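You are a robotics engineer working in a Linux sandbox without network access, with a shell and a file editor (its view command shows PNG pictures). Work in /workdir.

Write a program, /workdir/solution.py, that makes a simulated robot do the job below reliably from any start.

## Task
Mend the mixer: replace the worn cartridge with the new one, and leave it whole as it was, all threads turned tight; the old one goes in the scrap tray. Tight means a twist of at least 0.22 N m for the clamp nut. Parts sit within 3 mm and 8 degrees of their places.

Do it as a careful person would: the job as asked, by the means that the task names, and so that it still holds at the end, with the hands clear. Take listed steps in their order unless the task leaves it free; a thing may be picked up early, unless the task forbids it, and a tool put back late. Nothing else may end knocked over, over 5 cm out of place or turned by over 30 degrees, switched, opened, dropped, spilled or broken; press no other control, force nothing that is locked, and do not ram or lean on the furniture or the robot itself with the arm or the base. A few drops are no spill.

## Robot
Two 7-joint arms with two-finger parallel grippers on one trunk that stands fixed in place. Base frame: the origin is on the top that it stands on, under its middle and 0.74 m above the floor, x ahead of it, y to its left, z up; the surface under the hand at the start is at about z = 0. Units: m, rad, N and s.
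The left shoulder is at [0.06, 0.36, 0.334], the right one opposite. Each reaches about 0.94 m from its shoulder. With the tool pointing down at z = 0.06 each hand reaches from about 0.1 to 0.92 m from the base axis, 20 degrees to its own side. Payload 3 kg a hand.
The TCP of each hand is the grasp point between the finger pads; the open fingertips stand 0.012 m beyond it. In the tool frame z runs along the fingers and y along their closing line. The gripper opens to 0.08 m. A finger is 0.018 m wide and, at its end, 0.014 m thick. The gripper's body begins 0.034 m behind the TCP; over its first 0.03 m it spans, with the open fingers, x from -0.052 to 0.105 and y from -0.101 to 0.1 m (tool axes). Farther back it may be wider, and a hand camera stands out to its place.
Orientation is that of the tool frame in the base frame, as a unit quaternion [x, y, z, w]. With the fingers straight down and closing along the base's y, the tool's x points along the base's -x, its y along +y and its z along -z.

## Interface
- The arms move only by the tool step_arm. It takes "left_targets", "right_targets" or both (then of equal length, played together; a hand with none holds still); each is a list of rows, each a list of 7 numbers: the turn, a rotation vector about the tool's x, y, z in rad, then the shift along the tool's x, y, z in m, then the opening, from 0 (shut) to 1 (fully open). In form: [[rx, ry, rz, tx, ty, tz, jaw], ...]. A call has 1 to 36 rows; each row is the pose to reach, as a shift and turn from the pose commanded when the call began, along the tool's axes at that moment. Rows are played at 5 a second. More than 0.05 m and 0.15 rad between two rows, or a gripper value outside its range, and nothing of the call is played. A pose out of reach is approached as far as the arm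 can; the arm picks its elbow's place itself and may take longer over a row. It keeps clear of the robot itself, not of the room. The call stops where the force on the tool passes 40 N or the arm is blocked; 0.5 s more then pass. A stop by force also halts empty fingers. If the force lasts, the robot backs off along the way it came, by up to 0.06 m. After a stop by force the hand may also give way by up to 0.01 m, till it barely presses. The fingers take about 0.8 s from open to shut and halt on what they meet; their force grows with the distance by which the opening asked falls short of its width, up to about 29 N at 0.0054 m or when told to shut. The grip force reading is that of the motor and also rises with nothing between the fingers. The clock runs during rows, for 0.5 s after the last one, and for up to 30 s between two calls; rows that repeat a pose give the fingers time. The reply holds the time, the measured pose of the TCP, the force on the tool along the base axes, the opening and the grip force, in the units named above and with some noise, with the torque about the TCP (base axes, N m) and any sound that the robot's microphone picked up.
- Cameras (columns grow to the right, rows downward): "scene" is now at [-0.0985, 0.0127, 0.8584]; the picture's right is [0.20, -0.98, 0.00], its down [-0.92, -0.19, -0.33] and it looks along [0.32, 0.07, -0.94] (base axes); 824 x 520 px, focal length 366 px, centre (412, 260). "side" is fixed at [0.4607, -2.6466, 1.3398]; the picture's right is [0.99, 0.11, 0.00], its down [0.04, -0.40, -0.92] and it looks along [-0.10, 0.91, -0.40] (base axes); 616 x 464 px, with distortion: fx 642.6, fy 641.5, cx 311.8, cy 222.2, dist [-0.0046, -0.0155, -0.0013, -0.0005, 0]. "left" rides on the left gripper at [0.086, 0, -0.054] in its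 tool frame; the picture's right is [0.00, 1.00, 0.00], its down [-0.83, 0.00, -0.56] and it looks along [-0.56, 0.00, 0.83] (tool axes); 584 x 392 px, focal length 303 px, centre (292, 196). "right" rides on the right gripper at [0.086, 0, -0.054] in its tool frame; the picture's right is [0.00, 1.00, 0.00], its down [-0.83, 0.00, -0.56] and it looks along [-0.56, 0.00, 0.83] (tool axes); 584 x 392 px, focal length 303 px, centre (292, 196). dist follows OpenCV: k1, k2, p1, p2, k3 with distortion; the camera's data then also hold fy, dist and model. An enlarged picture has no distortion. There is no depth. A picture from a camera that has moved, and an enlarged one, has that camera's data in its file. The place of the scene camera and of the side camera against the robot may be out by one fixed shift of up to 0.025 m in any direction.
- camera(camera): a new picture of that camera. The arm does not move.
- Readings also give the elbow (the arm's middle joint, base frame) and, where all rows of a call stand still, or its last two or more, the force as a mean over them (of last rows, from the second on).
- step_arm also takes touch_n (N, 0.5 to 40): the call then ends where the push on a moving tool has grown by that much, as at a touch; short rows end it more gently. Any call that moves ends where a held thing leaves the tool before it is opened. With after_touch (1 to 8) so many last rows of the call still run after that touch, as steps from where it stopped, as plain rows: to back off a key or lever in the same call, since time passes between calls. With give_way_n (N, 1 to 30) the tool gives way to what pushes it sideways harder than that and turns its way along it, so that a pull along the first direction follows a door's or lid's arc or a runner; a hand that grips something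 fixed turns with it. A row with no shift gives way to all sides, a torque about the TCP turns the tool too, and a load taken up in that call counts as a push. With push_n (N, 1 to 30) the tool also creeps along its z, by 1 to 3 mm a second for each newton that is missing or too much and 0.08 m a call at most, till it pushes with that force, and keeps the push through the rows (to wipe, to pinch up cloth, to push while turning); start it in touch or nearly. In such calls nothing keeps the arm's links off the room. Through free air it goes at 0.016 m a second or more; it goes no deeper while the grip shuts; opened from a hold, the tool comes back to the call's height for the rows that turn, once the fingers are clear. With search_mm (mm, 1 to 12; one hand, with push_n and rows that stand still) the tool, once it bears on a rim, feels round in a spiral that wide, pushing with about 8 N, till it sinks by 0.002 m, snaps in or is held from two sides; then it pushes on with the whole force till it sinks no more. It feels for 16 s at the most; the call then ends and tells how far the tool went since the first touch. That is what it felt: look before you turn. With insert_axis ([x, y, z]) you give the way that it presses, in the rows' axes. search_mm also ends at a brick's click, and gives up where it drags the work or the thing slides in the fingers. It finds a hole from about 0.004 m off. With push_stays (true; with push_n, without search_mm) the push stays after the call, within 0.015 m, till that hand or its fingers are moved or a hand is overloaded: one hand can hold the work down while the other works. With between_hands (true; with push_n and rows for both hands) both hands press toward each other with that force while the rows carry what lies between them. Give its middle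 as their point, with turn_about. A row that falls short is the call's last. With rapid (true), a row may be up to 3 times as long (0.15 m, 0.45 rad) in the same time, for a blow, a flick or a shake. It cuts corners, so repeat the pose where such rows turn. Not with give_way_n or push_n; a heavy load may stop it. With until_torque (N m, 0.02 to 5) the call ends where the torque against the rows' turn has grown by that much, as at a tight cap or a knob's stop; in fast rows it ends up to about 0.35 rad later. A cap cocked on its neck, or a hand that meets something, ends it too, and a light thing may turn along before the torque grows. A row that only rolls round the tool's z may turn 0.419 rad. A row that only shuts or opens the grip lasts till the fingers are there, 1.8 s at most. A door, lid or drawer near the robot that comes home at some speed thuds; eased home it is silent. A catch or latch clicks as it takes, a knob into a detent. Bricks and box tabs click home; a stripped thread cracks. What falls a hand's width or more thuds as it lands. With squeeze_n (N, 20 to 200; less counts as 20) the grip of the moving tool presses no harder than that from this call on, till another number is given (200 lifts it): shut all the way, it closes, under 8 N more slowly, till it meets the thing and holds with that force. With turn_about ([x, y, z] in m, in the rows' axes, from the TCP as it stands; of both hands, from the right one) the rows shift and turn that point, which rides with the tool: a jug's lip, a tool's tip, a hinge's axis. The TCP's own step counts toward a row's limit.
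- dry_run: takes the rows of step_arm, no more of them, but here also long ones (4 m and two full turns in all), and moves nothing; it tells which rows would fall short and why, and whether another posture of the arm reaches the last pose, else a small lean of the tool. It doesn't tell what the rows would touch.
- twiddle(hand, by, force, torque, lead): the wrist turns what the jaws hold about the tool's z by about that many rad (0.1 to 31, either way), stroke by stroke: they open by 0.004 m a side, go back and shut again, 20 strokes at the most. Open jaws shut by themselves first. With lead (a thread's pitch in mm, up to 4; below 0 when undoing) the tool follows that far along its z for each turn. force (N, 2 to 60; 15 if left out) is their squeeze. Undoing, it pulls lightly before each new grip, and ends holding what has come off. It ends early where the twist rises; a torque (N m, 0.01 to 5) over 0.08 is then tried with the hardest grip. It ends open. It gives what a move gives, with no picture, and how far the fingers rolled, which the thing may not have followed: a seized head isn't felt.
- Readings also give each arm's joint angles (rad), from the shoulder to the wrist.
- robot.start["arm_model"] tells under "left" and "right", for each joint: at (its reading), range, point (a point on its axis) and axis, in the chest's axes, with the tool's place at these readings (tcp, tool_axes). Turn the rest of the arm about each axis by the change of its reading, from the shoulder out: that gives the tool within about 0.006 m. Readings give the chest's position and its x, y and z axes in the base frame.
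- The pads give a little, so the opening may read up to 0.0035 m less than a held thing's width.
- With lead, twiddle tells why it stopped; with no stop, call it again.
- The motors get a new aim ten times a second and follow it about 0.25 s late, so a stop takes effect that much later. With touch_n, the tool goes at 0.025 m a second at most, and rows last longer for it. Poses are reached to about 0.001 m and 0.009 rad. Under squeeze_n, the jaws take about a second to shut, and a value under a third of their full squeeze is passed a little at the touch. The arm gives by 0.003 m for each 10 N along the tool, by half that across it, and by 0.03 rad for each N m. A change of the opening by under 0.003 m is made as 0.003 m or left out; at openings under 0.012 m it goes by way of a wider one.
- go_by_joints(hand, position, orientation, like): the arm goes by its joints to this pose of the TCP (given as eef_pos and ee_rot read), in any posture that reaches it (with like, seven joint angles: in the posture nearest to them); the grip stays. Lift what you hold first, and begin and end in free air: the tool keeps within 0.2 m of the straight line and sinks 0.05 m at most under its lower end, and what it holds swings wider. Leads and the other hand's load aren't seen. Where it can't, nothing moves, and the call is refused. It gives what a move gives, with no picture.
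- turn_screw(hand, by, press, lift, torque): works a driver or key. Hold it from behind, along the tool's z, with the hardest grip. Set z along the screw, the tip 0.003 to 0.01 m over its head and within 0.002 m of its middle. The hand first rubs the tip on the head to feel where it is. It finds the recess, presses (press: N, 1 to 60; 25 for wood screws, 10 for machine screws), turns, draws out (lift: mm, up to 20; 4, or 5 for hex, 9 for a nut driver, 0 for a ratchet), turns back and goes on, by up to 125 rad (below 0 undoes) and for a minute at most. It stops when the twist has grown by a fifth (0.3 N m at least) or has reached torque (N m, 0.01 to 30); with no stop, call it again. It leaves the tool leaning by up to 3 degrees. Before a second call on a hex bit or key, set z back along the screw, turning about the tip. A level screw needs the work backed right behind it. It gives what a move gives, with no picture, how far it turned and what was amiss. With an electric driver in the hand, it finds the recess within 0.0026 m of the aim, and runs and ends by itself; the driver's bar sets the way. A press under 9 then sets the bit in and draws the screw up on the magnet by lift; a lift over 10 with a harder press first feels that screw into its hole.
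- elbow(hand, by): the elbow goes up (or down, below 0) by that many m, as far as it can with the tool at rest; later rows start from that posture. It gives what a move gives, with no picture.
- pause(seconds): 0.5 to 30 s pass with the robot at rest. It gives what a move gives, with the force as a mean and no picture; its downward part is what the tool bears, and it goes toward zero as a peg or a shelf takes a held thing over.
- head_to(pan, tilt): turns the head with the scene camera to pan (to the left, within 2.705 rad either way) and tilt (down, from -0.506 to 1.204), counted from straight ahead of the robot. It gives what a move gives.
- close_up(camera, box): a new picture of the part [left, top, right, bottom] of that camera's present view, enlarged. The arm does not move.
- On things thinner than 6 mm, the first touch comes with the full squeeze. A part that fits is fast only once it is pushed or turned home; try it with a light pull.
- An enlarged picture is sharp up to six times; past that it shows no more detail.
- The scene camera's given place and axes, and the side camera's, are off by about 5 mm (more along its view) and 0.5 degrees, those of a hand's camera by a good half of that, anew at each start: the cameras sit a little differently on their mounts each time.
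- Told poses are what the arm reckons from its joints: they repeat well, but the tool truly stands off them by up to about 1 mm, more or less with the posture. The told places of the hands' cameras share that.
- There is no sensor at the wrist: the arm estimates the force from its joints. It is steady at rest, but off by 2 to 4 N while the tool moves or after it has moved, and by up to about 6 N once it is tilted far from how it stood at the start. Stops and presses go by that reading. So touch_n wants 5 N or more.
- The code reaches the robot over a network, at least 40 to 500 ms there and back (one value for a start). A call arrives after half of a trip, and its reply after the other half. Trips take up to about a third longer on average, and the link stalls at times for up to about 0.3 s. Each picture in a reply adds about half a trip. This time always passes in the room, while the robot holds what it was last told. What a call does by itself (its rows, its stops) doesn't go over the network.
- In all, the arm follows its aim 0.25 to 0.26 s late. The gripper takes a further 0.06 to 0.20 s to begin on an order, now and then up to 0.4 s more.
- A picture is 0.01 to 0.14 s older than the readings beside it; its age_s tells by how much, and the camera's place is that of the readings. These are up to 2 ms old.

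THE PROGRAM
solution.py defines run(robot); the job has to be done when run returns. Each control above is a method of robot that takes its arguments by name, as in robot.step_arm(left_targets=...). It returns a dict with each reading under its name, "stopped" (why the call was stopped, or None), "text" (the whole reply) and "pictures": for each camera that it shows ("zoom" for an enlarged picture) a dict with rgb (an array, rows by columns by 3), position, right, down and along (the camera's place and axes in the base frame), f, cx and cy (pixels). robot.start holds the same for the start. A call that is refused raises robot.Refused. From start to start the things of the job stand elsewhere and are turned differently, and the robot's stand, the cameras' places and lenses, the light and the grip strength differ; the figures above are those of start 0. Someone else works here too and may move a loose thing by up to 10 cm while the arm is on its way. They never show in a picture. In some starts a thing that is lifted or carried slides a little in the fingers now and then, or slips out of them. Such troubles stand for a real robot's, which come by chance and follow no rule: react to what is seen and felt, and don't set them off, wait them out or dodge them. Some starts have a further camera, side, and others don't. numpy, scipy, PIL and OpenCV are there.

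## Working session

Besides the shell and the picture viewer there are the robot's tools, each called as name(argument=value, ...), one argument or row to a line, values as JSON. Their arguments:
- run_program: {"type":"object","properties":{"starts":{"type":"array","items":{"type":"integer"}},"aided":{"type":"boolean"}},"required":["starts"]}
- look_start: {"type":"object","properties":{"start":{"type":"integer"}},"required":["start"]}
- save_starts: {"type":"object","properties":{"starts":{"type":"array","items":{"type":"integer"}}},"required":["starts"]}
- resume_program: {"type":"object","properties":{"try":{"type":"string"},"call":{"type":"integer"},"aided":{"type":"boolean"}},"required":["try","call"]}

Start 0 reads:
time_s: 0.0
left_eef_pos: [0.5271, 0.1732, 0.4211]
left_ee_rot: [0.003, 1.0, 0.003, 0.001]
left_contact_force: [0.0, 0.1, 0.0]
left_wrist_torque: [-0.01, 0.01, 0.01]
left_opening: 0.08
left_finger_force: 0.2
left_joint angles: [0.264, -0.185, 0.11, 2.046, 0.014, 1.279, 0.36]
left_elbow: [0.0799, 0.3451, 0.6601]
right_eef_pos: [0.5218, -0.2627, 0.3775]
right_ee_rot: [0.0, 1.0, 0.0, 0.0]
right_contact_force: [0.0, 0.1, 0.0]
right_wrist_torque: [0.0, 0.0, 0.0]
right_opening: 0.08
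right_finger_force: 0.1
right_joint angles: [0.105, -0.26, 0.096, 2.236, 0.028, 1.166, 0.185]
right_elbow: [0.057, -0.352, 0.6609]
chest position: [-0.0001, -0.0001, 0.3341]
chest axes: [[1.0, 0.0, 0.0], [0.0, 1.0, 0.0], [0.0, 0.0, 1.0]]
head pan, tilt: [0.204, 1.234]
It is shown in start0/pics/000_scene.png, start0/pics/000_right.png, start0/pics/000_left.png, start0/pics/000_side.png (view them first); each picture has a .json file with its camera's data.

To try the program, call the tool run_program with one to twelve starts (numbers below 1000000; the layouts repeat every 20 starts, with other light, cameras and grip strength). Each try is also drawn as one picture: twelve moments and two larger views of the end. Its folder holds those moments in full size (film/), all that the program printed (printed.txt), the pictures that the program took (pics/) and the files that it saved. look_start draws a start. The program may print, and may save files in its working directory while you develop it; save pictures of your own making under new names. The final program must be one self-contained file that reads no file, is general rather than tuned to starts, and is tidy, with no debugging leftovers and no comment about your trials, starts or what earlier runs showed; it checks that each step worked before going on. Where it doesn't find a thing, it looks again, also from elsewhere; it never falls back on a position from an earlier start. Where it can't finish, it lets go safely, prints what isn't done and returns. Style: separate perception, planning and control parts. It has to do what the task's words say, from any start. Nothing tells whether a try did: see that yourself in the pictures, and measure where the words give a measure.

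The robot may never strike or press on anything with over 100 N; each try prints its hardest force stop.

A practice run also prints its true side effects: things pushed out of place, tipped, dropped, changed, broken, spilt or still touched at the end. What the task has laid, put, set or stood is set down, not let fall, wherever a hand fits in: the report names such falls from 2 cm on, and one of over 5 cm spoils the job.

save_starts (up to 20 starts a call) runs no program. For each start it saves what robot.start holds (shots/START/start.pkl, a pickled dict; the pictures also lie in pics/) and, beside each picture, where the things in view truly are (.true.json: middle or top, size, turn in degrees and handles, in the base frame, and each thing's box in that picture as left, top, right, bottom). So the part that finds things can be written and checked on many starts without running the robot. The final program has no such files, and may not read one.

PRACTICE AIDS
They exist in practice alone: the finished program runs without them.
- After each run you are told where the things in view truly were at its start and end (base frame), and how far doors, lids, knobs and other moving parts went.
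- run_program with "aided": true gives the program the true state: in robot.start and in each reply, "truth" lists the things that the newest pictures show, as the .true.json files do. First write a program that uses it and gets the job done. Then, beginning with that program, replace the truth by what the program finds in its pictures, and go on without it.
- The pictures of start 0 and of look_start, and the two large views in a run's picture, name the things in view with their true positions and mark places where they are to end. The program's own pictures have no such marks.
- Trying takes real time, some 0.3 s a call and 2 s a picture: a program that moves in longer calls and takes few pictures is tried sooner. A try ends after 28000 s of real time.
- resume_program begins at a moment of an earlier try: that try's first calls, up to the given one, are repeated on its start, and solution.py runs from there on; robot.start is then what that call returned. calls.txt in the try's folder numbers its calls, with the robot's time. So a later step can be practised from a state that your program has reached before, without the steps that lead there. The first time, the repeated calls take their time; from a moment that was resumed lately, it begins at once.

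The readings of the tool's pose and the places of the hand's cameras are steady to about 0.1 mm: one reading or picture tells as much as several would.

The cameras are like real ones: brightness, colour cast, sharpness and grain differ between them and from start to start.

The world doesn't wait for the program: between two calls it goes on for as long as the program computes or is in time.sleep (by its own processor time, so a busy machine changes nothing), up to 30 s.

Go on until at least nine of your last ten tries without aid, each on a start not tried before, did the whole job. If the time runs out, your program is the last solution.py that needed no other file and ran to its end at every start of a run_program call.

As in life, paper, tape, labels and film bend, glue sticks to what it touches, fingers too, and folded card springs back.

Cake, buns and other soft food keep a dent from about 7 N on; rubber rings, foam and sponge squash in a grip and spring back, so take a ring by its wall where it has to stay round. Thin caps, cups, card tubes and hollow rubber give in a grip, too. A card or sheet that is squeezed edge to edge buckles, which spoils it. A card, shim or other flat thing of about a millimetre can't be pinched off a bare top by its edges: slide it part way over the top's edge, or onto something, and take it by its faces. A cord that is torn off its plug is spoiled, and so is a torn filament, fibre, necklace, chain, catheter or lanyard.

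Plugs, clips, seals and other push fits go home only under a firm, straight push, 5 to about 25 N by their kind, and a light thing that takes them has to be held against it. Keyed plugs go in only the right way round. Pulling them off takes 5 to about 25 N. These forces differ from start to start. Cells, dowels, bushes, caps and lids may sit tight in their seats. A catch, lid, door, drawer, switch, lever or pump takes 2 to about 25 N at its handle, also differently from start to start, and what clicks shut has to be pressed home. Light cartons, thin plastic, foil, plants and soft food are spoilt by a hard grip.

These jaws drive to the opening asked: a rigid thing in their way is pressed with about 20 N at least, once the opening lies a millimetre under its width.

```bash
cd /workdir; ls -laR . | head -50; for f in start0/pics/*.json; do echo $f; cat $f; echo; done; nproc; free -g; python3 -V; pip list 2>/dev/null
```

```text
.:
total 16
drwxr-xr-x  4 agent agent 4096 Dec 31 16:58 .
drwxr-xr-x 22 root  root  4096 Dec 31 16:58 ..
drwxr-xr-x  2 agent agent 4096 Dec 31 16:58 pics
drwxr-xr-x  3 agent agent 4096 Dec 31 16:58 start0

./pics:
total 8
drwxr-xr-x 2 agent agent 4096 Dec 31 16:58 .
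drwxr-xr-x 4 agent agent 4096 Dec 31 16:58 ..

./start0:
total 12
drwxr-xr-x 3 agent agent 4096 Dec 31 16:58 .
drwxr-xr-x 4 agent agent 4096 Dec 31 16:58 ..
drwxr-xr-x 2 agent agent 4096 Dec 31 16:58 pics

./start0/pics:
total 1512
drwxr-xr-x 2 agent agent   4096 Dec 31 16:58 .
drwxr-xr-x 3 agent agent   4096 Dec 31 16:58 ..
-rw-r--r-- 1 agent agent    194 Jan  1  1970 000_left.json
-rw-r--r-- 1 agent agent 297003 Jan  1  1970 000_left.png
-rw-r--r-- 1 agent agent    196 Jan  1  1970 000_right.json
-rw-r--r-- 1 agent agent 310237 Jan  1  1970 000_right.png
-rw-r--r-- 1 agent agent    198 Jan  1  1970 000_scene.json
-rw-r--r-- 1 agent agent 543822 Jan  1  1970 000_scene.png
-rw-r--r-- 1 agent agent    278 Jan  1  1970 000_side.json
-rw-r--r-- 1 agent agent 367334 Jan  1  1970 000_side.png
start0/pics/000_left.json
{"position": [0.4395, 0.1733, 0.4755], "right": [0.007, 1.0, 0.0054], "down": [0.8254, -0.0088, 0.5645], "along": [0.5644, 0.0005, -0.8255], "f": 303.3, "cx": 292.0, "cy": 196.0, "age_s": 0.022}
start0/pics/000_right.json
{"position": [0.4356, -0.2627, 0.4322], "right": [-0.0011, 1.0, 0.0002], "down": [0.8268, 0.0008, 0.5627], "along": [0.5627, 0.0008, -0.8268], "f": 303.3, "cx": 292.0, "cy": 196.0, "age_s": 0.018}
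start0/pics/000_scene.json
{"position": [-0.0985, 0.0127, 0.8584], "right": [0.2027, -0.9792, 0.0], "down": [-0.924, -0.1913, -0.3312], "along": [0.3243, 0.0671, -0.9436], "f": 366.4, "cx": 412.0, "cy": 260.0, "age_s": 0.049}
start0/pics/000_side.json
{"position": [0.4607, -2.6466, 1.3398], "right": [0.9942, 0.1075, 0.0], "down": [0.043, -0.3979, -0.9164], "along": [-0.0985, 0.9111, -0.4002], "f": 642.6, "cx": 311.8, "cy": 222.2, "fy": 641.5, "dist": [-0.0046, -0.0155, -0.0013, -0.0005, 0], "model": "radial", "age_s": 0.079}
2
               total        used        free      shared  buff/cache   available
Mem:               3           0           3           0           0           3
Swap:              0           0           0
Python 3.13.15
```

View /workdir/start0/pics/000_scene.png

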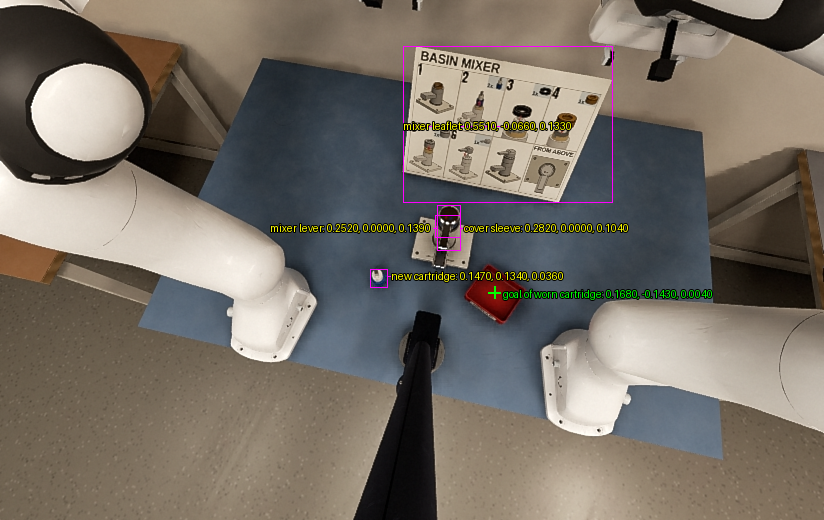

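View /workdir/start0/pics/000_right.png

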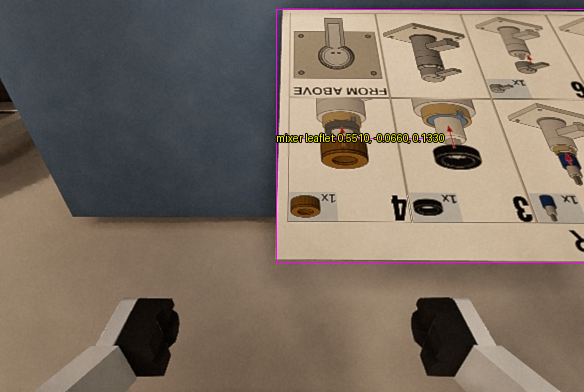

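View /workdir/start0/pics/000_left.png

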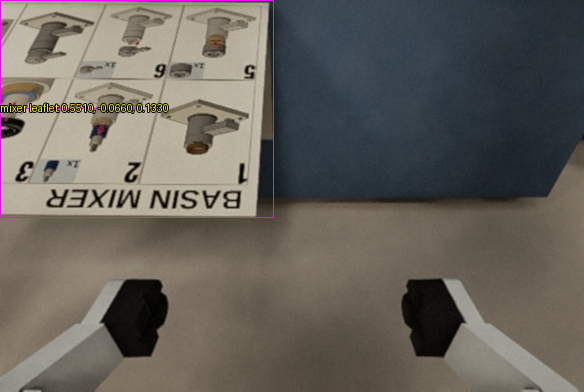

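View /workdir/start0/pics/000_side.png

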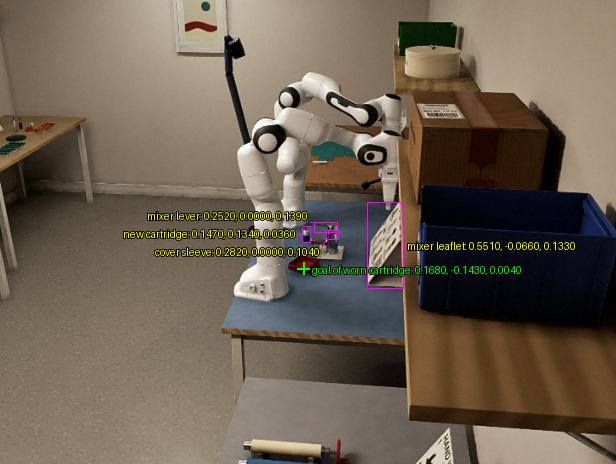

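save_starts(
  starts=[0,1,2,3,4,5,6,7,8,9,10,11,12,13,14,15,16,17,18,19],
)

```text
shots/0: start.pkl, pics/000_scene.true.json, pics/000_right.true.json, pics/000_left.true.json, pics/000_side.true.json
shots/1: start.pkl, pics/000_scene.true.json, pics/000_right.true.json, pics/000_left.true.json, pics/000_side.true.json
shots/2: start.pkl, pics/000_scene.true.json, pics/000_right.true.json, pics/000_left.true.json, pics/000_side.true.json
shots/3: start.pkl, pics/000_scene.true.json, pics/000_right.true.json, pics/000_left.true.json, pics/000_side.true.json
shots/4: start.pkl, pics/000_scene.true.json, pics/000_right.true.json, pics/000_left.true.json
shots/5: start.pkl, pics/000_scene.true.json, pics/000_right.true.json, pics/000_left.true.json, pics/000_side.true.json
shots/6: start.pkl, pics/000_scene.true.json, pics/000_right.true.json, pics/000_left.true.json, pics/000_side.true.json
shots/7: start.pkl, pics/000_scene.true.json, pics/000_right.true.json, pics/000_left.true.json, pics/000_side.true.json
shots/8: start.pkl, pics/000_scene.true.json, pics/000_right.true.json, pics/000_left.true.json
shots/9: start.pkl, pics/000_scene.true.json, pics/000_right.true.json, pics/000_left.true.json
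shots/10: start.pkl, pics/000_scene.true.json, pics/000_right.true.json, pics/000_left.true.json, pics/000_side.true.json
shots/11: start.pkl, pics/000_scene.true.json, pics/000_right.true.json, pics/000_left.true.json, pics/000_side.true.json
shots/12: start.pkl, pics/000_scene.true.json, pics/000_right.true.json, pics/000_left.true.json
shots/13: start.pkl, pics/000_scene.true.json, pics/000_right.true.json, pics/000_left.true.json, pics/000_side.true.json
shots/14: start.pkl, pics/000_scene.true.json, pics/000_right.true.json, pics/000_left.true.json, pics/000_side.true.json
shots/15: start.pkl, pics/000_scene.true.json, pics/000_right.true.json, pics/000_left.true.json, pics/000_side.true.json
shots/16: start.pkl, pics/000_scene.true.json, pics/000_right.true.json, pics/000_left.true.json
shots/17: start.pkl, pics/000_scene.true.json, pics/000_right.true.json, pics/000_left.true.json, pics/000_side.true.json
shots/18: start.pkl, pics/000_scene.true.json, pics/000_right.true.json, pics/000_left.true.json
shots/19: start.pkl, pics/000_scene.true.json, pics/000_right.true.json, pics/000_left.true.json, pics/000_side.true.json
```

```bash
cd /workdir; ls shots/0 shots/0/pics; cat shots/0/pics/000_scene.true.json; echo; python3 - <<'E'
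import pickle,json
d=pickle.load(open('shots/0/start.pkl','rb'))
for k,v in d.items():
    if k=='pictures':
        for c,p in v.items(): print(c,{a:(b if a!='rgb' else b.shape) for a,b in p.items()})
    else: print(k,':',v)
for s in range(20):
    t=json.load(open(f'shots/{s}/pics/000_scene.true.json'))
    print(s,json.dumps(t))
E
```

```text
shots/0:
pics
start.pkl

shots/0/pics:
000_left.json
000_left.png
000_left.true.json
000_right.json
000_right.png
000_right.true.json
000_scene.json
000_scene.png
000_scene.true.json
000_side.json
000_side.png
000_side.true.json
{"time_s": 0.0, "things": [{"name": "new cartridge", "centre": [0.147, 0.134, 0.036], "size": [0.035, 0.038, 0.072], "yaw": 20.0, "tilt": 0, "foot_top_z": [0.0, 0.072], "box": [370, 269, 387, 287]}, {"name": "cover sleeve", "centre": [0.282, 0.0, 0.104], "size": [0.054, 0.054, 0.032], "yaw": -90.0, "tilt": 0, "foot_top_z": [0.088, 0.12], "box": [435, 215, 460, 237]}, {"name": "mixer lever", "centre": [0.252, 0.0, 0.139], "size": [0.048, 0.107, 0.032], "yaw": -90.0, "tilt": 0, "foot_top_z": [0.123, 0.155], "box": [437, 205, 460, 250]}, {"name": "scrap tray", "top": [0.168, -0.143, 0.004], "size": [0.104, 0.094], "yaw": -115.0}, {"name": "mixer leaflet", "centre": [0.551, -0.066, 0.133], "size": [0.42, 0.193, 0.265], "yaw": -91.0, "tilt": 0, "foot_top_z": [0.0, 0.265], "box": [403, 46, 612, 202]}]}
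stopped : None
text : time_s: 0.0
left_eef_pos: [0.5271, 0.1732, 0.4211]
left_ee_rot: [0.003, 1.0, 0.003, 0.001]
left_contact_force: [0.0, 0.1, 0.0]
left_wrist_torque: [-0.01, 0.01, 0.01]
left_opening: 0.08
left_finger_force: 0.2
left_joint angles: [0.264, -0.185, 0.11, 2.046, 0.014, 1.279, 0.36]
left_elbow: [0.0799, 0.3451, 0.6601]
right_eef_pos: [0.5218, -0.2627, 0.3775]
right_ee_rot: [0.0, 1.0, 0.0, 0.0]
right_contact_force: [0.0, 0.1, 0.0]
right_wrist_torque: [0.0, 0.0, 0.0]
right_opening: 0.08
right_finger_force: 0.1
right_joint angles: [0.105, -0.26, 0.096, 2.236, 0.028, 1.166, 0.185]
right_elbow: [0.057, -0.352, 0.6609]
chest position: [-0.0001, -0.0001, 0.3341]
chest axes: [[1.0, 0.0, 0.0], [0.0, 1.0, 0.0], [0.0, 0.0, 1.0]]
head pan, tilt: [0.204, 1.234]
time_s : 0.0
left_eef_pos : [0.5271, 0.1732, 0.4211]
left_ee_rot : [0.003, 1.0, 0.003, 0.001]
left_contact_force : [0.0, 0.1, 0.0]
left_wrist_torque : [-0.01, 0.01, 0.01]
left_opening : 0.08
left_finger_force : 0.2
left_joint angles : [0.264, -0.185, 0.11, 2.046, 0.014, 1.279, 0.36]
left_elbow : [0.0799, 0.3451, 0.6601]
right_eef_pos : [0.5218, -0.2627, 0.3775]
right_ee_rot : [0.0, 1.0, 0.0, 0.0]
right_contact_force : [0.0, 0.1, 0.0]
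right_wrist_torque : [0.0, 0.0, 0.0]
right_opening : 0.08
right_finger_force : 0.1
right_joint angles : [0.105, -0.26, 0.096, 2.236, 0.028, 1.166, 0.185]
right_elbow : [0.057, -0.352, 0.6609]
chest position : [-0.0001, -0.0001, 0.3341]
chest axes : [[1.0, 0.0, 0.0], [0.0, 1.0, 0.0], [0.0, 0.0, 1.0]]
head pan, tilt : [0.204, 1.234]
scene {'position': array([-0.0985,  0.0127,  0.8584]), 'right': array([ 0.2027, -0.9792,  0.    ]), 'down': array([-0.924 , -0.1913, -0.3312]), 'along': array([ 0.3243,  0.0671, -0.9436]), 'f': 366.4, 'cx': 412.0, 'cy': 260.0, 'age_s': 0.049, 'rgb': (520, 824, 3)}
right {'position': array([ 0.4356, -0.2627,  0.4322]), 'right': array([-1.1e-03,  1.0e+00,  2.0e-04]), 'down': array([8.268e-01, 8.000e-04, 5.627e-01]), 'along': array([ 5.627e-01,  8.000e-04, -8.268e-01]), 'f': 303.3, 'cx': 292.0, 'cy': 196.0, 'age_s': 0.018, 'rgb': (392, 584, 3)}
left {'position': array([0.4395, 0.1733, 0.4755]), 'right': array([0.007 , 1.    , 0.0054]), 'down': array([ 0.8254, -0.0088,  0.5645]), 'along': array([ 5.644e-01,  5.000e-04, -8.255e-01]), 'f': 303.3, 'cx': 292.0, 'cy': 196.0, 'age_s': 0.022, 'rgb': (392, 584, 3)}
side {'position': array([ 0.4607, -2.6466,  1.3398]), 'right': array([0.9942, 0.1075, 0.    ]), 'down': array([ 0.043 , -0.3979, -0.9164]), 'along': array([-0.0985,  0.9111, -0.4002]), 'f': 642.6, 'cx': 311.8, 'cy': 222.2, 'fy': 641.5, 'dist': array([-0.0046, -0.0155, -0.0013, -0.0005,  0.    ]), 'model': 'radial', 'age_s': 0.079, 'rgb': (464, 616, 3)}
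arm_model : {'left': {'at': [0.26372, -0.18431, 0.11013, 2.04622, 0.01466, 1.27863, 0.36024], 'range': [[-2.86234, 2.86234], [-1.72788, 1.72788], [-2.86234, 2.86234], [0.10472, 3.03687], [-2.86234, 2.86234], [-0.57596, 3.12414], [-3.64774, 2.07694]], 'point': [[0.06, 0.36, 0.0], [0.06, 0.36, 0.0], [0.0041, 0.3751, 0.3107], [0.0796, 0.3453, 0.3257], [0.4445, 0.2036, 0.294], [0.4445, 0.2036, 0.294], [0.5268, 0.1726, 0.187]], 'axis': [[0.0, 0.0, -1.0], [0.2606, 0.9654, 0.0], [0.1769, -0.0478, -0.9831], [0.3634, 0.9314, 0.0201], [-0.8942, 0.3427, 0.2881], [0.3595, 0.9331, 0.0061], [-0.002, -0.0057, 1.0]], 'slides': [False, False, False, False, False, False, False], 'tcp': [0.527, 0.1731, 0.087], 'tool_axes': [[-1.0, 0.0075, -0.002], [0.0075, 1.0, 0.0057], [0.002, 0.0057, -1.0]]}, 'right': {'at': [0.10385, -0.26058, 0.09529, 2.23612, 0.02705, 1.16536, 0.18518], 'range': [[-2.86234, 2.86234], [-1.72788, 1.72788], [-2.86234, 2.86234], [0.10472, 3.03687], [-2.86234, 2.86234], [-0.57596, 3.12414], [-3.64774, 2.07694]], 'point': [[0.06, -0.36, 0.0], [0.06, -0.36, 0.0], [-0.021, -0.3684, 0.3054], [0.0571, -0.3524, 0.3265], [0.4355, -0.2791, 0.2507], [0.4355, -0.2791, 0.2507], [0.5219, -0.2629, 0.1437]], 'axis': [[0.0, 0.0, 1.0], [-0.1037, 0.9946, 0.0], [-0.2562, -0.0267, 0.9662], [-0.1948, 0.9805, -0.0245], [0.903, 0.1695, -0.3947], [-0.1843, 0.9829, 0.0004], [-0.0004, 0.0003, -1.0]], 'slides': [False, False, False, False, False, False, False], 'tcp': [0.5219, -0.2629, 0.0437], 'tool_axes': [[-1.0, -0.0002, 0.0004], [-0.0002, 1.0, 0.0003], [-0.0004, 0.0003, -1.0]]}}
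0 {"time_s": 0.0, "things": [{"name": "new cartridge", "centre": [0.147, 0.134, 0.036], "size": [0.035, 0.038, 0.072], "yaw": 20.0, "tilt": 0, "foot_top_z": [0.0, 0.072], "box": [370, 269, 387, 287]}, {"name": "cover sleeve", "centre": [0.282, 0.0, 0.104], "size": [0.054, 0.054, 0.032], "yaw": -90.0, "tilt": 0, "foot_top_z": [0.088, 0.12], "box": [435, 215, 460, 237]}, {"name": "mixer lever", "centre": [0.252, 0.0, 0.139], "size": [0.048, 0.107, 0.032], "yaw": -90.0, "tilt": 0, "foot_top_z": [0.123, 0.155], "box": [437, 205, 460, 250]}, {"name": "scrap tray", "top": [0.168, -0.143, 0.004], "size": [0.104, 0.094], "yaw": -115.0}, {"name": "mixer leaflet", "centre": [0.551, -0.066, 0.133], "size": [0.42, 0.193, 0.265], "yaw": -91.0, "tilt": 0, "foot_top_z": [0.0, 0.265], "box": [403, 46, 612, 202]}]}
1 {"time_s": 0.0, "things": [{"name": "new cartridge", "centre": [0.174, -0.03, 0.036], "size": [0.035, 0.038, 0.072], "yaw": -22.0, "tilt": 0, "foot_top_z": [0.0, 0.072], "box": [400, 276, 417, 295]}, {"name": "cover sleeve", "centre": [0.182, 0.1, 0.104], "size": [0.054, 0.054, 0.032], "yaw": -90.0, "tilt": 0, "foot_top_z": [0.088, 0.12], "box": [331, 264, 360, 290]}, {"name": "mixer lever", "centre": [0.152, 0.1, 0.139], "size": [0.048, 0.107, 0.032], "yaw": -90.0, "tilt": 0, "foot_top_z": [0.123, 0.155], "box": [330, 256, 356, 308]}, {"name": "scrap tray", "top": [0.101, -0.131, 0.004], "size": [0.104, 0.094], "yaw": -89.0}, {"name": "mixer leaflet", "centre": [0.406, 0.104, 0.133], "size": [0.42, 0.193, 0.265], "yaw": -101.0, "tilt": 0, "foot_top_z": [0.0, 0.265], "box": [228, 106, 439, 248]}]}
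2 {"time_s": 0.0, "things": [{"name": "new cartridge", "centre": [0.385, 0.057, 0.036], "size": [0.035, 0.038, 0.072], "yaw": 131.0, "tilt": 0, "foot_top_z": [0.0, 0.072], "box": [427, 221, 442, 245]}, {"name": "cover sleeve", "centre": [0.282, 0.1, 0.104], "size": [0.054, 0.054, 0.032], "yaw": -90.0, "tilt": 0, "foot_top_z": [0.088, 0.12], "box": [393, 245, 420, 268]}, {"name": "mixer lever", "centre": [0.252, 0.1, 0.139], "size": [0.048, 0.107, 0.032], "yaw": -90.0, "tilt": 0, "foot_top_z": [0.123, 0.155], "box": [393, 232, 419, 280]}, {"name": "scrap tray", "top": [0.156, -0.042, 0.004], "size": [0.104, 0.094], "yaw": -124.0}, {"name": "mixer leaflet", "centre": [0.589, 0.048, 0.133], "size": [0.42, 0.193, 0.265], "yaw": -88.0, "tilt": 0, "foot_top_z": [0.0, 0.265], "box": [364, 60, 566, 212]}]}
3 {"time_s": 0.0, "things": [{"name": "new cartridge", "centre": [0.276, 0.172, 0.036], "size": [0.035, 0.038, 0.072], "yaw": -100.0, "tilt": 0, "foot_top_z": [0.0, 0.072], "box": [331, 261, 346, 279]}, {"name": "cover sleeve", "centre": [0.232, 0.05, 0.104], "size": [0.054, 0.054, 0.032], "yaw": -90.0, "tilt": 0, "foot_top_z": [0.088, 0.12], "box": [368, 265, 392, 285]}, {"name": "mixer lever", "centre": [0.202, 0.05, 0.139], "size": [0.048, 0.107, 0.032], "yaw": -90.0, "tilt": 0, "foot_top_z": [0.123, 0.155], "box": [369, 256, 390, 299]}, {"name": "scrap tray", "top": [0.336, -0.133, 0.004], "size": [0.104, 0.094], "yaw": -75.0}, {"name": "mixer leaflet", "centre": [0.574, 0.127, 0.133], "size": [0.42, 0.193, 0.265], "yaw": -84.0, "tilt": 0, "foot_top_z": [0.0, 0.265], "box": [264, 96, 430, 219]}]}
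4 {"time_s": 0.0, "things": [{"name": "new cartridge", "centre": [0.364, 0.132, 0.036], "size": [0.035, 0.038, 0.072], "yaw": -63.0, "tilt": 0, "foot_top_z": [0.0, 0.072], "box": [352, 227, 366, 245]}, {"name": "cover sleeve", "centre": [0.282, 0.1, 0.104], "size": [0.054, 0.054, 0.032], "yaw": -90.0, "tilt": 0, "foot_top_z": [0.088, 0.12], "box": [353, 247, 380, 270]}, {"name": "mixer lever", "centre": [0.252, 0.1, 0.139], "size": [0.048, 0.107, 0.032], "yaw": -90.0, "tilt": 0, "foot_top_z": [0.123, 0.155], "box": [353, 237, 377, 284]}, {"name": "scrap tray", "top": [0.25, -0.165, 0.004], "size": [0.104, 0.094], "yaw": -56.0}, {"name": "mixer leaflet", "centre": [0.639, -0.005, 0.133], "size": [0.42, 0.193, 0.265], "yaw": -86.0, "tilt": 0, "foot_top_z": [0.0, 0.265], "box": [323, 57, 510, 188]}]}
5 {"time_s": 0.0, "things": [{"name": "new cartridge", "centre": [0.123, 0.049, 0.036], "size": [0.035, 0.038, 0.072], "yaw": -166.0, "tilt": 0, "foot_top_z": [0.0, 0.072], "box": [382, 320, 397, 336]}, {"name": "cover sleeve", "centre": [0.282, 0.1, 0.104], "size": [0.054, 0.054, 0.032], "yaw": -90.0, "tilt": 0, "foot_top_z": [0.088, 0.12], "box": [359, 250, 382, 270]}, {"name": "mixer lever", "centre": [0.252, 0.1, 0.139], "size": [0.048, 0.107, 0.032], "yaw": -90.0, "tilt": 0, "foot_top_z": [0.123, 0.155], "box": [359, 242, 379, 282]}, {"name": "scrap tray", "top": [0.283, -0.2, 0.004], "size": [0.104, 0.094], "yaw": -97.0}, {"name": "mixer leaflet", "centre": [0.609, 0.166, 0.133], "size": [0.42, 0.193, 0.265], "yaw": -77.0, "tilt": 0, "foot_top_z": [0.0, 0.265], "box": [261, 86, 431, 214]}, {"name": "scrap tray", "centre": [0.283, -0.2, 0.014], "size": [0.11, 0.1, 0.028], "yaw": -97.0, "tilt": 0, "foot_top_z": [0.0, 0.028], "box": [460, 253, 503, 294]}]}
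6 {"time_s": 0.0, "things": [{"name": "new cartridge", "centre": [0.135, 0.122, 0.036], "size": [0.035, 0.038, 0.072], "yaw": -80.0, "tilt": 0, "foot_top_z": [0.0, 0.072], "box": [321, 303, 341, 323]}, {"name": "cover sleeve", "centre": [0.282, 0.1, 0.104], "size": [0.054, 0.054, 0.032], "yaw": -90.0, "tilt": 0, "foot_top_z": [0.088, 0.12], "box": [314, 217, 345, 245]}, {"name": "mixer lever", "centre": [0.252, 0.1, 0.139], "size": [0.048, 0.107, 0.032], "yaw": -90.0, "tilt": 0, "foot_top_z": [0.123, 0.155], "box": [313, 208, 341, 261]}, {"name": "scrap tray", "top": [0.252, -0.094, 0.004], "size": [0.104, 0.094], "yaw": -97.0}, {"name": "mixer leaflet", "centre": [0.602, 0.099, 0.133], "size": [0.42, 0.193, 0.265], "yaw": -87.0, "tilt": 0, "foot_top_z": [0.0, 0.265], "box": [190, 5, 421, 174]}]}
7 {"time_s": 0.0, "things": [{"name": "new cartridge", "centre": [0.217, 0.182, 0.036], "size": [0.035, 0.038, 0.072], "yaw": -145.0, "tilt": 0, "foot_top_z": [0.0, 0.072], "box": [334, 316, 350, 333]}, {"name": "cover sleeve", "centre": [0.182, 0.0, 0.104], "size": [0.054, 0.054, 0.032], "yaw": -90.0, "tilt": 0, "foot_top_z": [0.088, 0.12], "box": [399, 319, 423, 338]}, {"name": "mixer lever", "centre": [0.152, 0.0, 0.139], "size": [0.048, 0.107, 0.032], "yaw": -90.0, "tilt": 0, "foot_top_z": [0.123, 0.155], "box": [400, 310, 421, 357]}, {"name": "scrap tray", "top": [0.159, -0.24, 0.004], "size": [0.104, 0.094], "yaw": -98.0}, {"name": "mixer leaflet", "centre": [0.505, 0.009, 0.133], "size": [0.42, 0.193, 0.265], "yaw": -84.0, "tilt": 0, "foot_top_z": [0.0, 0.265], "box": [316, 152, 483, 270]}]}
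8 {"time_s": 0.0, "things": [{"name": "new cartridge", "centre": [0.276, 0.157, 0.036], "size": [0.035, 0.038, 0.072], "yaw": -58.0, "tilt": 0, "foot_top_z": [0.0, 0.072], "box": [350, 282, 367, 304]}, {"name": "cover sleeve", "centre": [0.282, 0.0, 0.104], "size": [0.054, 0.054, 0.032], "yaw": -90.0, "tilt": 0, "foot_top_z": [0.088, 0.12], "box": [414, 274, 441, 296]}, {"name": "mixer lever", "centre": [0.252, 0.0, 0.139], "size": [0.048, 0.107, 0.032], "yaw": -90.0, "tilt": 0, "foot_top_z": [0.123, 0.155], "box": [416, 262, 440, 310]}, {"name": "scrap tray", "top": [0.166, -0.141, 0.004], "size": [0.104, 0.094], "yaw": -120.0}, {"name": "mixer leaflet", "centre": [0.509, -0.03, 0.133], "size": [0.42, 0.193, 0.265], "yaw": -110.0, "tilt": 0, "foot_top_z": [0.0, 0.265], "box": [355, 104, 560, 282]}]}
9 {"time_s": 0.0, "things": [{"name": "new cartridge", "centre": [0.157, 0.158, 0.036], "size": [0.035, 0.038, 0.072], "yaw": 123.0, "tilt": 0, "foot_top_z": [0.0, 0.072], "box": [297, 288, 316, 306]}, {"name": "cover sleeve", "centre": [0.282, 0.0, 0.104], "size": [0.054, 0.054, 0.032], "yaw": -90.0, "tilt": 0, "foot_top_z": [0.088, 0.12], "box": [341, 207, 367, 230]}, {"name": "mixer lever", "centre": [0.252, 0.0, 0.139], "size": [0.048, 0.107, 0.032], "yaw": -90.0, "tilt": 0, "foot_top_z": [0.123, 0.155], "box": [340, 198, 364, 242]}, {"name": "scrap tray", "top": [0.239, -0.231, 0.004], "size": [0.104, 0.094], "yaw": -124.0}, {"name": "mixer leaflet", "centre": [0.495, 0.104, 0.133], "size": [0.42, 0.193, 0.265], "yaw": -93.0, "tilt": 0, "foot_top_z": [0.0, 0.265], "box": [162, 66, 387, 222]}]}
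10 {"time_s": 0.0, "things": [{"name": "new cartridge", "centre": [0.406, 0.185, 0.036], "size": [0.035, 0.038, 0.072], "yaw": 123.0, "tilt": 0, "foot_top_z": [0.0, 0.072], "box": [393, 238, 404, 256]}, {"name": "cover sleeve", "centre": [0.282, 0.15, 0.104], "size": [0.054, 0.054, 0.032], "yaw": -90.0, "tilt": 0, "foot_top_z": [0.088, 0.12], "box": [387, 266, 407, 284]}, {"name": "mixer lever", "centre": [0.252, 0.15, 0.139], "size": [0.048, 0.107, 0.032], "yaw": -90.0, "tilt": 0, "foot_top_z": [0.123, 0.155], "box": [383, 257, 406, 294]}, {"name": "scrap tray", "top": [0.35, -0.005, 0.004], "size": [0.104, 0.094], "yaw": -55.0}, {"name": "mixer leaflet", "centre": [0.565, 0.142, 0.133], "size": [0.42, 0.193, 0.265], "yaw": -86.0, "tilt": 0, "foot_top_z": [0.0, 0.265], "box": [356, 133, 505, 248]}, {"name": "scrap tray", "centre": [0.35, -0.005, 0.014], "size": [0.11, 0.1, 0.028], "yaw": -55.0, "tilt": 0, "foot_top_z": [0.0, 0.028], "box": [431, 257, 477, 298]}]}
11 {"time_s": 0.0, "things": [{"name": "new cartridge", "centre": [0.291, 0.263, 0.036], "size": [0.035, 0.038, 0.072], "yaw": 100.0, "tilt": 0, "foot_top_z": [0.0, 0.072], "box": [315, 218, 334, 241]}, {"name": "cover sleeve", "centre": [0.282, 0.1, 0.104], "size": [0.054, 0.054, 0.032], "yaw": -90.0, "tilt": 0, "foot_top_z": [0.088, 0.12], "box": [380, 219, 408, 243]}, {"name": "mixer lever", "centre": [0.252, 0.1, 0.139], "size": [0.048, 0.107, 0.032], "yaw": -90.0, "tilt": 0, "foot_top_z": [0.123, 0.155], "box": [379, 206, 406, 257]}, {"name": "scrap tray", "top": [0.238, -0.115, 0.004], "size": [0.104, 0.094], "yaw": -123.0}, {"name": "mixer leaflet", "centre": [0.52, 0.173, 0.133], "size": [0.42, 0.193, 0.265], "yaw": -100.0, "tilt": 0, "foot_top_z": [0.0, 0.265], "box": [287, 25, 492, 213]}, {"name": "scrap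 tray", "centre": [0.238, -0.115, 0.014], "size": [0.11, 0.1, 0.028], "yaw": -123.0, "tilt": 0, "foot_top_z": [0.0, 0.028], "box": [457, 247, 526, 313]}]}
12 {"time_s": 0.0, "things": [{"name": "new cartridge", "centre": [0.152, 0.129, 0.036], "size": [0.035, 0.038, 0.072], "yaw": 9.0, "tilt": 0, "foot_top_z": [0.0, 0.072], "box": [375, 282, 389, 298]}, {"name": "cover sleeve", "centre": [0.282, 0.1, 0.104], "size": [0.054, 0.054, 0.032], "yaw": -90.0, "tilt": 0, "foot_top_z": [0.088, 0.12], "box": [386, 230, 407, 248]}, {"name": "mixer lever", "centre": [0.252, 0.1, 0.139], "size": [0.048, 0.107, 0.032], "yaw": -90.0, "tilt": 0, "foot_top_z": [0.123, 0.155], "box": [387, 221, 405, 258]}, {"name": "scrap tray", "top": [0.192, -0.117, 0.004], "size": [0.104, 0.094], "yaw": -115.0}, {"name": "mixer leaflet", "centre": [0.527, 0.047, 0.133], "size": [0.42, 0.193, 0.265], "yaw": -100.0, "tilt": 0, "foot_top_z": [0.0, 0.265], "box": [353, 92, 512, 226]}]}
13 {"time_s": 0.0, "things": [{"name": "new cartridge", "centre": [0.333, 0.294, 0.036], "size": [0.035, 0.038, 0.072], "yaw": 132.0, "tilt": 0, "foot_top_z": [0.0, 0.072], "box": [308, 274, 326, 298]}, {"name": "cover sleeve", "centre": [0.282, 0.15, 0.104], "size": [0.054, 0.054, 0.032], "yaw": -90.0, "tilt": 0, "foot_top_z": [0.088, 0.12], "box": [356, 285, 384, 311]}, {"name": "mixer lever", "centre": [0.252, 0.15, 0.139], "size": [0.048, 0.107, 0.032], "yaw": -90.0, "tilt": 0, "foot_top_z": [0.123, 0.155], "box": [355, 275, 381, 324]}, {"name": "scrap tray", "top": [0.337, -0.115, 0.004], "size": [0.104, 0.094], "yaw": -117.0}, {"name": "mixer leaflet", "centre": [0.554, 0.221, 0.133], "size": [0.42, 0.193, 0.265], "yaw": -101.0, "tilt": 0, "foot_top_z": [0.0, 0.265], "box": [273, 108, 454, 268]}, {"name": "scrap tray",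 "centre": [0.337, -0.115, 0.014], "size": [0.11, 0.1, 0.028], "yaw": -117.0, "tilt": 0, "foot_top_z": [0.0, 0.028], "box": [461, 274, 523, 333]}]}
14 {"time_s": 0.0, "things": [{"name": "new cartridge", "centre": [0.262, 0.3, 0.036], "size": [0.035, 0.038, 0.072], "yaw": 29.0, "tilt": 0, "foot_top_z": [0.0, 0.072], "box": [323, 245, 340, 267]}, {"name": "cover sleeve", "centre": [0.282, 0.15, 0.104], "size": [0.054, 0.054, 0.032], "yaw": -90.0, "tilt": 0, "foot_top_z": [0.088, 0.12], "box": [383, 241, 410, 264]}, {"name": "mixer lever", "centre": [0.252, 0.15, 0.139], "size": [0.048, 0.107, 0.032], "yaw": -90.0, "tilt": 0, "foot_top_z": [0.123, 0.155], "box": [379, 229, 408, 277]}, {"name": "scrap tray", "top": [0.304, -0.017, 0.004], "size": [0.104, 0.094], "yaw": -74.0}, {"name": "mixer leaflet", "centre": [0.628, 0.011, 0.133], "size": [0.42, 0.193, 0.265], "yaw": -87.0, "tilt": 0, "foot_top_z": [0.0, 0.265], "box": [399, 49, 615, 211]}, {"name": "scrap tray", "centre": [0.304, -0.017, 0.014], "size": [0.11, 0.1, 0.028], "yaw": -74.0, "tilt": 0, "foot_top_z": [0.0, 0.028], "box": [446, 254, 498, 299]}]}
15 {"time_s": 0.0, "things": [{"name": "new cartridge", "centre": [0.312, 0.018, 0.036], "size": [0.035, 0.038, 0.072], "yaw": -175.0, "tilt": 0, "foot_top_z": [0.0, 0.072], "box": [418, 284, 432, 301]}, {"name": "cover sleeve", "centre": [0.232, 0.15, 0.104], "size": [0.054, 0.054, 0.032], "yaw": -90.0, "tilt": 0, "foot_top_z": [0.088, 0.12], "box": [358, 293, 382, 314]}, {"name": "mixer lever", "centre": [0.202, 0.15, 0.139], "size": [0.048, 0.107, 0.032], "yaw": -90.0, "tilt": 0, "foot_top_z": [0.123, 0.155], "box": [356, 286, 379, 328]}, {"name": "scrap tray", "top": [0.128, -0.104, 0.004], "size": [0.104, 0.094], "yaw": -72.0}, {"name": "mixer leaflet", "centre":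 [0.579, 0.202, 0.133], "size": [0.42, 0.193, 0.265], "yaw": -94.0, "tilt": 0, "foot_top_z": [0.0, 0.265], "box": [302, 129, 453, 250]}]}
16 {"time_s": 0.0, "things": [{"name": "new cartridge", "centre": [0.075, -0.075, 0.036], "size": [0.035, 0.038, 0.072], "yaw": 115.0, "tilt": 0, "foot_top_z": [0.0, 0.072], "box": [411, 311, 427, 331]}, {"name": "cover sleeve", "centre": [0.282, 0.0, 0.104], "size": [0.054, 0.054, 0.032], "yaw": -90.0, "tilt": 0, "foot_top_z": [0.088, 0.12], "box": [352, 214, 379, 239]}, {"name": "mixer lever", "centre": [0.252, 0.0, 0.139], "size": [0.048, 0.107, 0.032], "yaw": -90.0, "tilt": 0, "foot_top_z": [0.123, 0.155], "box": [352, 205, 376, 252]}, {"name": "scrap tray", "top": [0.385, -0.144, 0.004], "size": [0.104, 0.094], "yaw": -105.0}, {"name": "mixer leaflet", "centre": [0.614, 0.008, 0.133], "size": [0.42, 0.193, 0.265], "yaw": -80.0, "tilt": 0, "foot_top_z": [0.0, 0.265], "box": [223, 7, 434, 187]}, {"name": "scrap tray", "centre": [0.385, -0.144, 0.014], "size": [0.11, 0.1, 0.028], "yaw": -105.0, "tilt": 0, "foot_top_z": [0.0, 0.028], "box": [398, 174, 444, 216]}]}
17 {"time_s": 0.0, "things": [{"name": "new cartridge", "centre": [0.348, 0.272, 0.036], "size": [0.035, 0.038, 0.072], "yaw": 10.0, "tilt": 0, "foot_top_z": [0.0, 0.072], "box": [264, 220, 283, 241]}, {"name": "cover sleeve", "centre": [0.282, 0.15, 0.104], "size": [0.054, 0.054, 0.032], "yaw": -90.0, "tilt": 0, "foot_top_z": [0.088, 0.12], "box": [303, 223, 331, 249]}, {"name": "mixer lever", "centre": [0.252, 0.15, 0.139], "size": [0.048, 0.107, 0.032], "yaw": -90.0, "tilt": 0, "foot_top_z": [0.123, 0.155], "box": [301, 216, 326, 262]}, {"name": "scrap tray", "top": [0.218, -0.137, 0.004], "size": [0.104, 0.094], "yaw": -66.0}, {"name": "mixer leaflet", "centre": [0.511,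 0.029, 0.133], "size": [0.42, 0.193, 0.265], "yaw": -82.0, "tilt": 0, "foot_top_z": [0.0, 0.265], "box": [246, 53, 452, 218]}, {"name": "scrap tray", "centre": [0.218, -0.137, 0.014], "size": [0.11, 0.1, 0.028], "yaw": -66.0, "tilt": 0, "foot_top_z": [0.0, 0.028], "box": [417, 231, 477, 287]}]}
18 {"time_s": 0.0, "things": [{"name": "new cartridge", "centre": [0.107, 0.105, 0.036], "size": [0.035, 0.038, 0.072], "yaw": 60.0, "tilt": 0, "foot_top_z": [0.0, 0.072], "box": [361, 303, 378, 322]}, {"name": "cover sleeve", "centre": [0.282, 0.1, 0.104], "size": [0.054, 0.054, 0.032], "yaw": -90.0, "tilt": 0, "foot_top_z": [0.088, 0.12], "box": [356, 217, 382, 241]}, {"name": "mixer lever", "centre": [0.252, 0.1, 0.139], "size": [0.048, 0.107, 0.032], "yaw": -90.0, "tilt": 0, "foot_top_z": [0.123, 0.155], "box": [356, 208, 379, 253]}, {"name": "scrap tray", "top": [0.28, -0.114, 0.004], "size": [0.104, 0.094], "yaw": -110.0}, {"name": "mixer leaflet", "centre": [0.52, 0.159, 0.133], "size": [0.42, 0.193, 0.265], "yaw": -78.0, "tilt": 0, "foot_top_z": [0.0, 0.265], "box": [229, 53, 436, 211]}, {"name": "scrap tray", "centre": [0.28, -0.114, 0.014], "size": [0.11, 0.1, 0.028], "yaw": -110.0, "tilt": 0, "foot_top_z": [0.0, 0.028], "box": [433, 216, 486, 266]}]}
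19 {"time_s": 0.0, "things": [{"name": "new cartridge", "centre": [0.156, -0.129, 0.036], "size": [0.035, 0.038, 0.072], "yaw": -11.0, "tilt": 0, "foot_top_z": [0.0, 0.072], "box": [425, 298, 439, 314]}, {"name": "cover sleeve", "centre": [0.282, 0.0, 0.104], "size": [0.054, 0.054, 0.032], "yaw": -90.0, "tilt": 0, "foot_top_z": [0.088, 0.12], "box": [364, 256, 385, 275]}, {"name": "mixer lever", "centre": [0.252, 0.0, 0.139], "size": [0.048, 0.107, 0.032], "yaw": -90.0, "tilt": 0, "foot_top_z": [0.123, 0.155], "box": [364, 248, 383, 286]}, {"name": "scrap tray", "top": [0.336, -0.218, 0.004], "size": [0.104, 0.094], "yaw": -77.0}, {"name": "mixer leaflet", "centre": [0.559, 0.023, 0.133], "size": [0.42, 0.193, 0.265], "yaw": -77.0, "tilt": 0, "foot_top_z": [0.0, 0.265], "box": [253, 106, 425, 252]}, {"name": "scrap tray", "centre": [0.336, -0.218, 0.014], "size": [0.11, 0.1, 0.028], "yaw": -77.0, "tilt": 0, "foot_top_z": [0.0, 0.028], "box": [422, 225, 468, 266]}]}
```

```bash
cd /workdir; mkdir -p dev; cat > dev/lib0.py <<'E'
import numpy as np
from scipy.spatial.transform import Rotation as Rot
from PIL import Image
def pose(r,h):
    return np.array(r[h+'_eef_pos'],float), Rot.from_quat(r[h+'_ee_rot']).as_matrix()
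def down(yaw, tilt=0.0):
    R=Rot.from_euler('z',yaw).as_matrix()@np.diag([-1.,1,-1])
    return R@Rot.from_euler('y',tilt).as_matrix()
class Arm:
    def __init__(s,robot,h):
        s.robot=robot;s.h=h;s.p,s.R=pose(robot.start,h);s.jaw=min(1,robot.start[h+'_opening']/0.08);s.last=robot.start
    def go(s,p,R=None,jaw=None,step=0.04,astep=0.14,**kw):
        R=s.R if R is None else R
        jaw=s.jaw if jaw is None else jaw
        p=np.array(p,float)
        while True:
            d=s.R.T@(p-s.p); rv=Rot.from_matrix(s.R.T@R).as_rotvec()
            n=max(1,int(np.ceil(max(np.linalg.norm(d)/step,np.linalg.norm(rv)/astep))))
            m=min(n,36)
            rows=[[*(rv*(i+1)/n),*(d*(i+1)/n),jaw] for i in range(m)]
            r=s.robot.step_arm(**{s.h+'_targets':[[float(x) for x in w] for w in rows]},**kw)
            s.last=r;s.jaw=jaw
            if r['stopped']:
                print('STOP',r['stopped']); s.p,s.R=pose(r,s.h); return r
            s.p=s.p+s.R@(d*m/n); s.R=s.R@Rot.from_rotvec(rv*m/n).as_matrix()
            if m==n: return r
E
cat > dev/e1.py <<'E'
def run(robot):
    r=robot.close_up(camera='scene',box=[400,40,620,205])
    print(r['text']); print(r.keys(), r['pictures'].keys())
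    L=Arm(robot,'left')
    r=L.go([0.28,0.03,0.36],down(np.pi*0-1.57))
    print(r['text'], r['pictures'].keys())
    r=L.go([0.30,0.0,0.30],down(-3.1,-0.3))
    print(r['text'])
    r=robot.camera(camera='left')
    robot.close_up(camera='scene',box=[400,190,490,280])
    robot.close_up(camera='scene',box=[340,240,420,310])
E
cat dev/lib0.py dev/e1.py > solution.py
```

```text
(no output)
```

run_program(
  starts=[0],
  aided=true,
)

```text
start 0: the program ran to its end; ended at 6 s after 6 calls; force stops 0; side effects: none; picture: runs/002_start0/film.png
truly, at the start (base frame, m): new cartridge middle [0.147, 0.134, 0.036], turned 20.0 degrees; cover sleeve middle [0.282, 0.0, 0.104], turned -90.0 degrees; mixer lever middle [0.252, 0.0, 0.139], turned -90.0 degrees; scrap tray top [0.168, -0.143, 0.004], turned -115.0 degrees; mixer leaflet middle [0.551, -0.066, 0.133], turned -91.0 degrees
truly, at the end (base frame, m): new cartridge middle [0.147, 0.134, 0.036], turned 20.0 degrees; cover sleeve middle [0.282, 0.0, 0.104], turned -90.0 degrees; mixer lever middle [0.252, 0.0, 0.139], turned -90.0 degrees; scrap tray top [0.168, -0.143, 0.004], turned -115.0 degrees; mixer leaflet middle [0.551, -0.066, 0.133], turned -91.0 degrees; scrap tray middle [0.168, -0.143, 0.014], turned -115.0 degrees
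3.15 times; it has an f, cx and cy of its own
dict_keys(['stopped', 'text', '3.15 times; it has an f, cx and cy of its own', 'truth', 'pictures']) dict_keys(['zoom'])
time_s: 3.1
left_eef_pos: [0.2797, 0.0304, 0.36]
left_ee_rot: [0.708, 0.706, 0.001, -0.001]
left_contact_force: [-0.8, -0.8, 1.2]
left_wrist_torque: [0.24, -0.06, 0.05]
left_opening: 0.08
left_finger_force: 0.1
left_joint angles: [0.724, -0.501, 0.234, 2.485, 0.12, 1.15, -0.693]
left_elbow: [-0.0141, 0.4001, 0.6499]
right_eef_pos: [0.5218, -0.2626, 0.3774]
right_ee_rot: [0.0, 1.0, 0.0, 0.0]
right_contact_force: [0.0, 0.1, -0.1]
right_wrist_torque: [-0.01, 0.0, 0.0]
right_opening: 0.08
right_finger_force: 0.1
right_joint angles: [0.105, -0.26, 0.096, 2.236, 0.028, 1.166, 0.185]
right_elbow: [0.057, -0.352, 0.6609]
left joints allow a turn about the tool's z of: [4.014, -3.491]
chest position: [-0.0001, -0.0001, 0.3341]
chest axes: [[1.0, 0.0, 0.0], [0.0, 1.0, 0.0], [0.0, 0.0, 1.0]]
head pan, tilt: [0.204, 1.234] dict_keys([])
time_s: 6.0
left_eef_pos: [0.3001, 0.0006, 0.2999]
left_ee_rot: [0.988, 0.019, -0.151, 0.004]
left_contact_force: [0.5, 0.9, 1.4]
left_wrist_torque: [-0.16, -0.07, 0.19]
left_opening: 0.08
left_finger_force: 0.1
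left_joint angles: [0.972, -0.206, -0.08, 2.367, 0.246, 1.175, -2.327]
left_elbow: [0.074, 0.351, 0.6601]
right_eef_pos: [0.5218, -0.2626, 0.3775]
right_ee_rot: [0.0, 1.0, 0.0, 0.0]
right_contact_force: [0.1, 0.1, -0.2]
right_wrist_torque: [-0.01, -0.03, -0.04]
right_opening: 0.08
right_finger_force: 0.0
right_joint angles: [0.105, -0.26, 0.096, 2.236, 0.026, 1.166, 0.185]
right_elbow: [0.057, -0.352, 0.6609]
left joints allow a turn about the tool's z of: [1.396, -4.363]
chest position: [-0.0001, -0.0001, 0.3341]
chest axes: [[1.0, 0.0, 0.0], [0.0, 1.0, 0.0], [0.0, 0.0, 1.0]]
head pan, tilt: [0.204, 1.234]
```

```bash
cd /workdir; ls -R runs/002_start0 | head -50; cat runs/002_start0/calls.txt
```

```text
runs/002_start0:
calls.txt
film
film.png
pics
printed.txt
solution.py

runs/002_start0/film:
00_0s.png
01_0s.png
02_0s.png
03_6s.png
04_6s.png
05_6s.png
06_6s.png
07_6s.png
08_6s.png
09_6s.png
10_6s.png
11_6s.png

runs/002_start0/pics:
000_left.json
000_left.png
000_right.json
000_right.png
000_scene.json
000_scene.png
000_side.json
000_side.png
001_zoom.json
001_zoom.png
005_left.json
005_left.png
006_zoom.json
006_zoom.png
007_zoom.json
007_zoom.png
1 0.1 s close_up
2 3.1 s step_arm
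3 6.0 s step_arm
4 6.1 s camera
5 6.2 s close_up
6 6.3 s close_up
```

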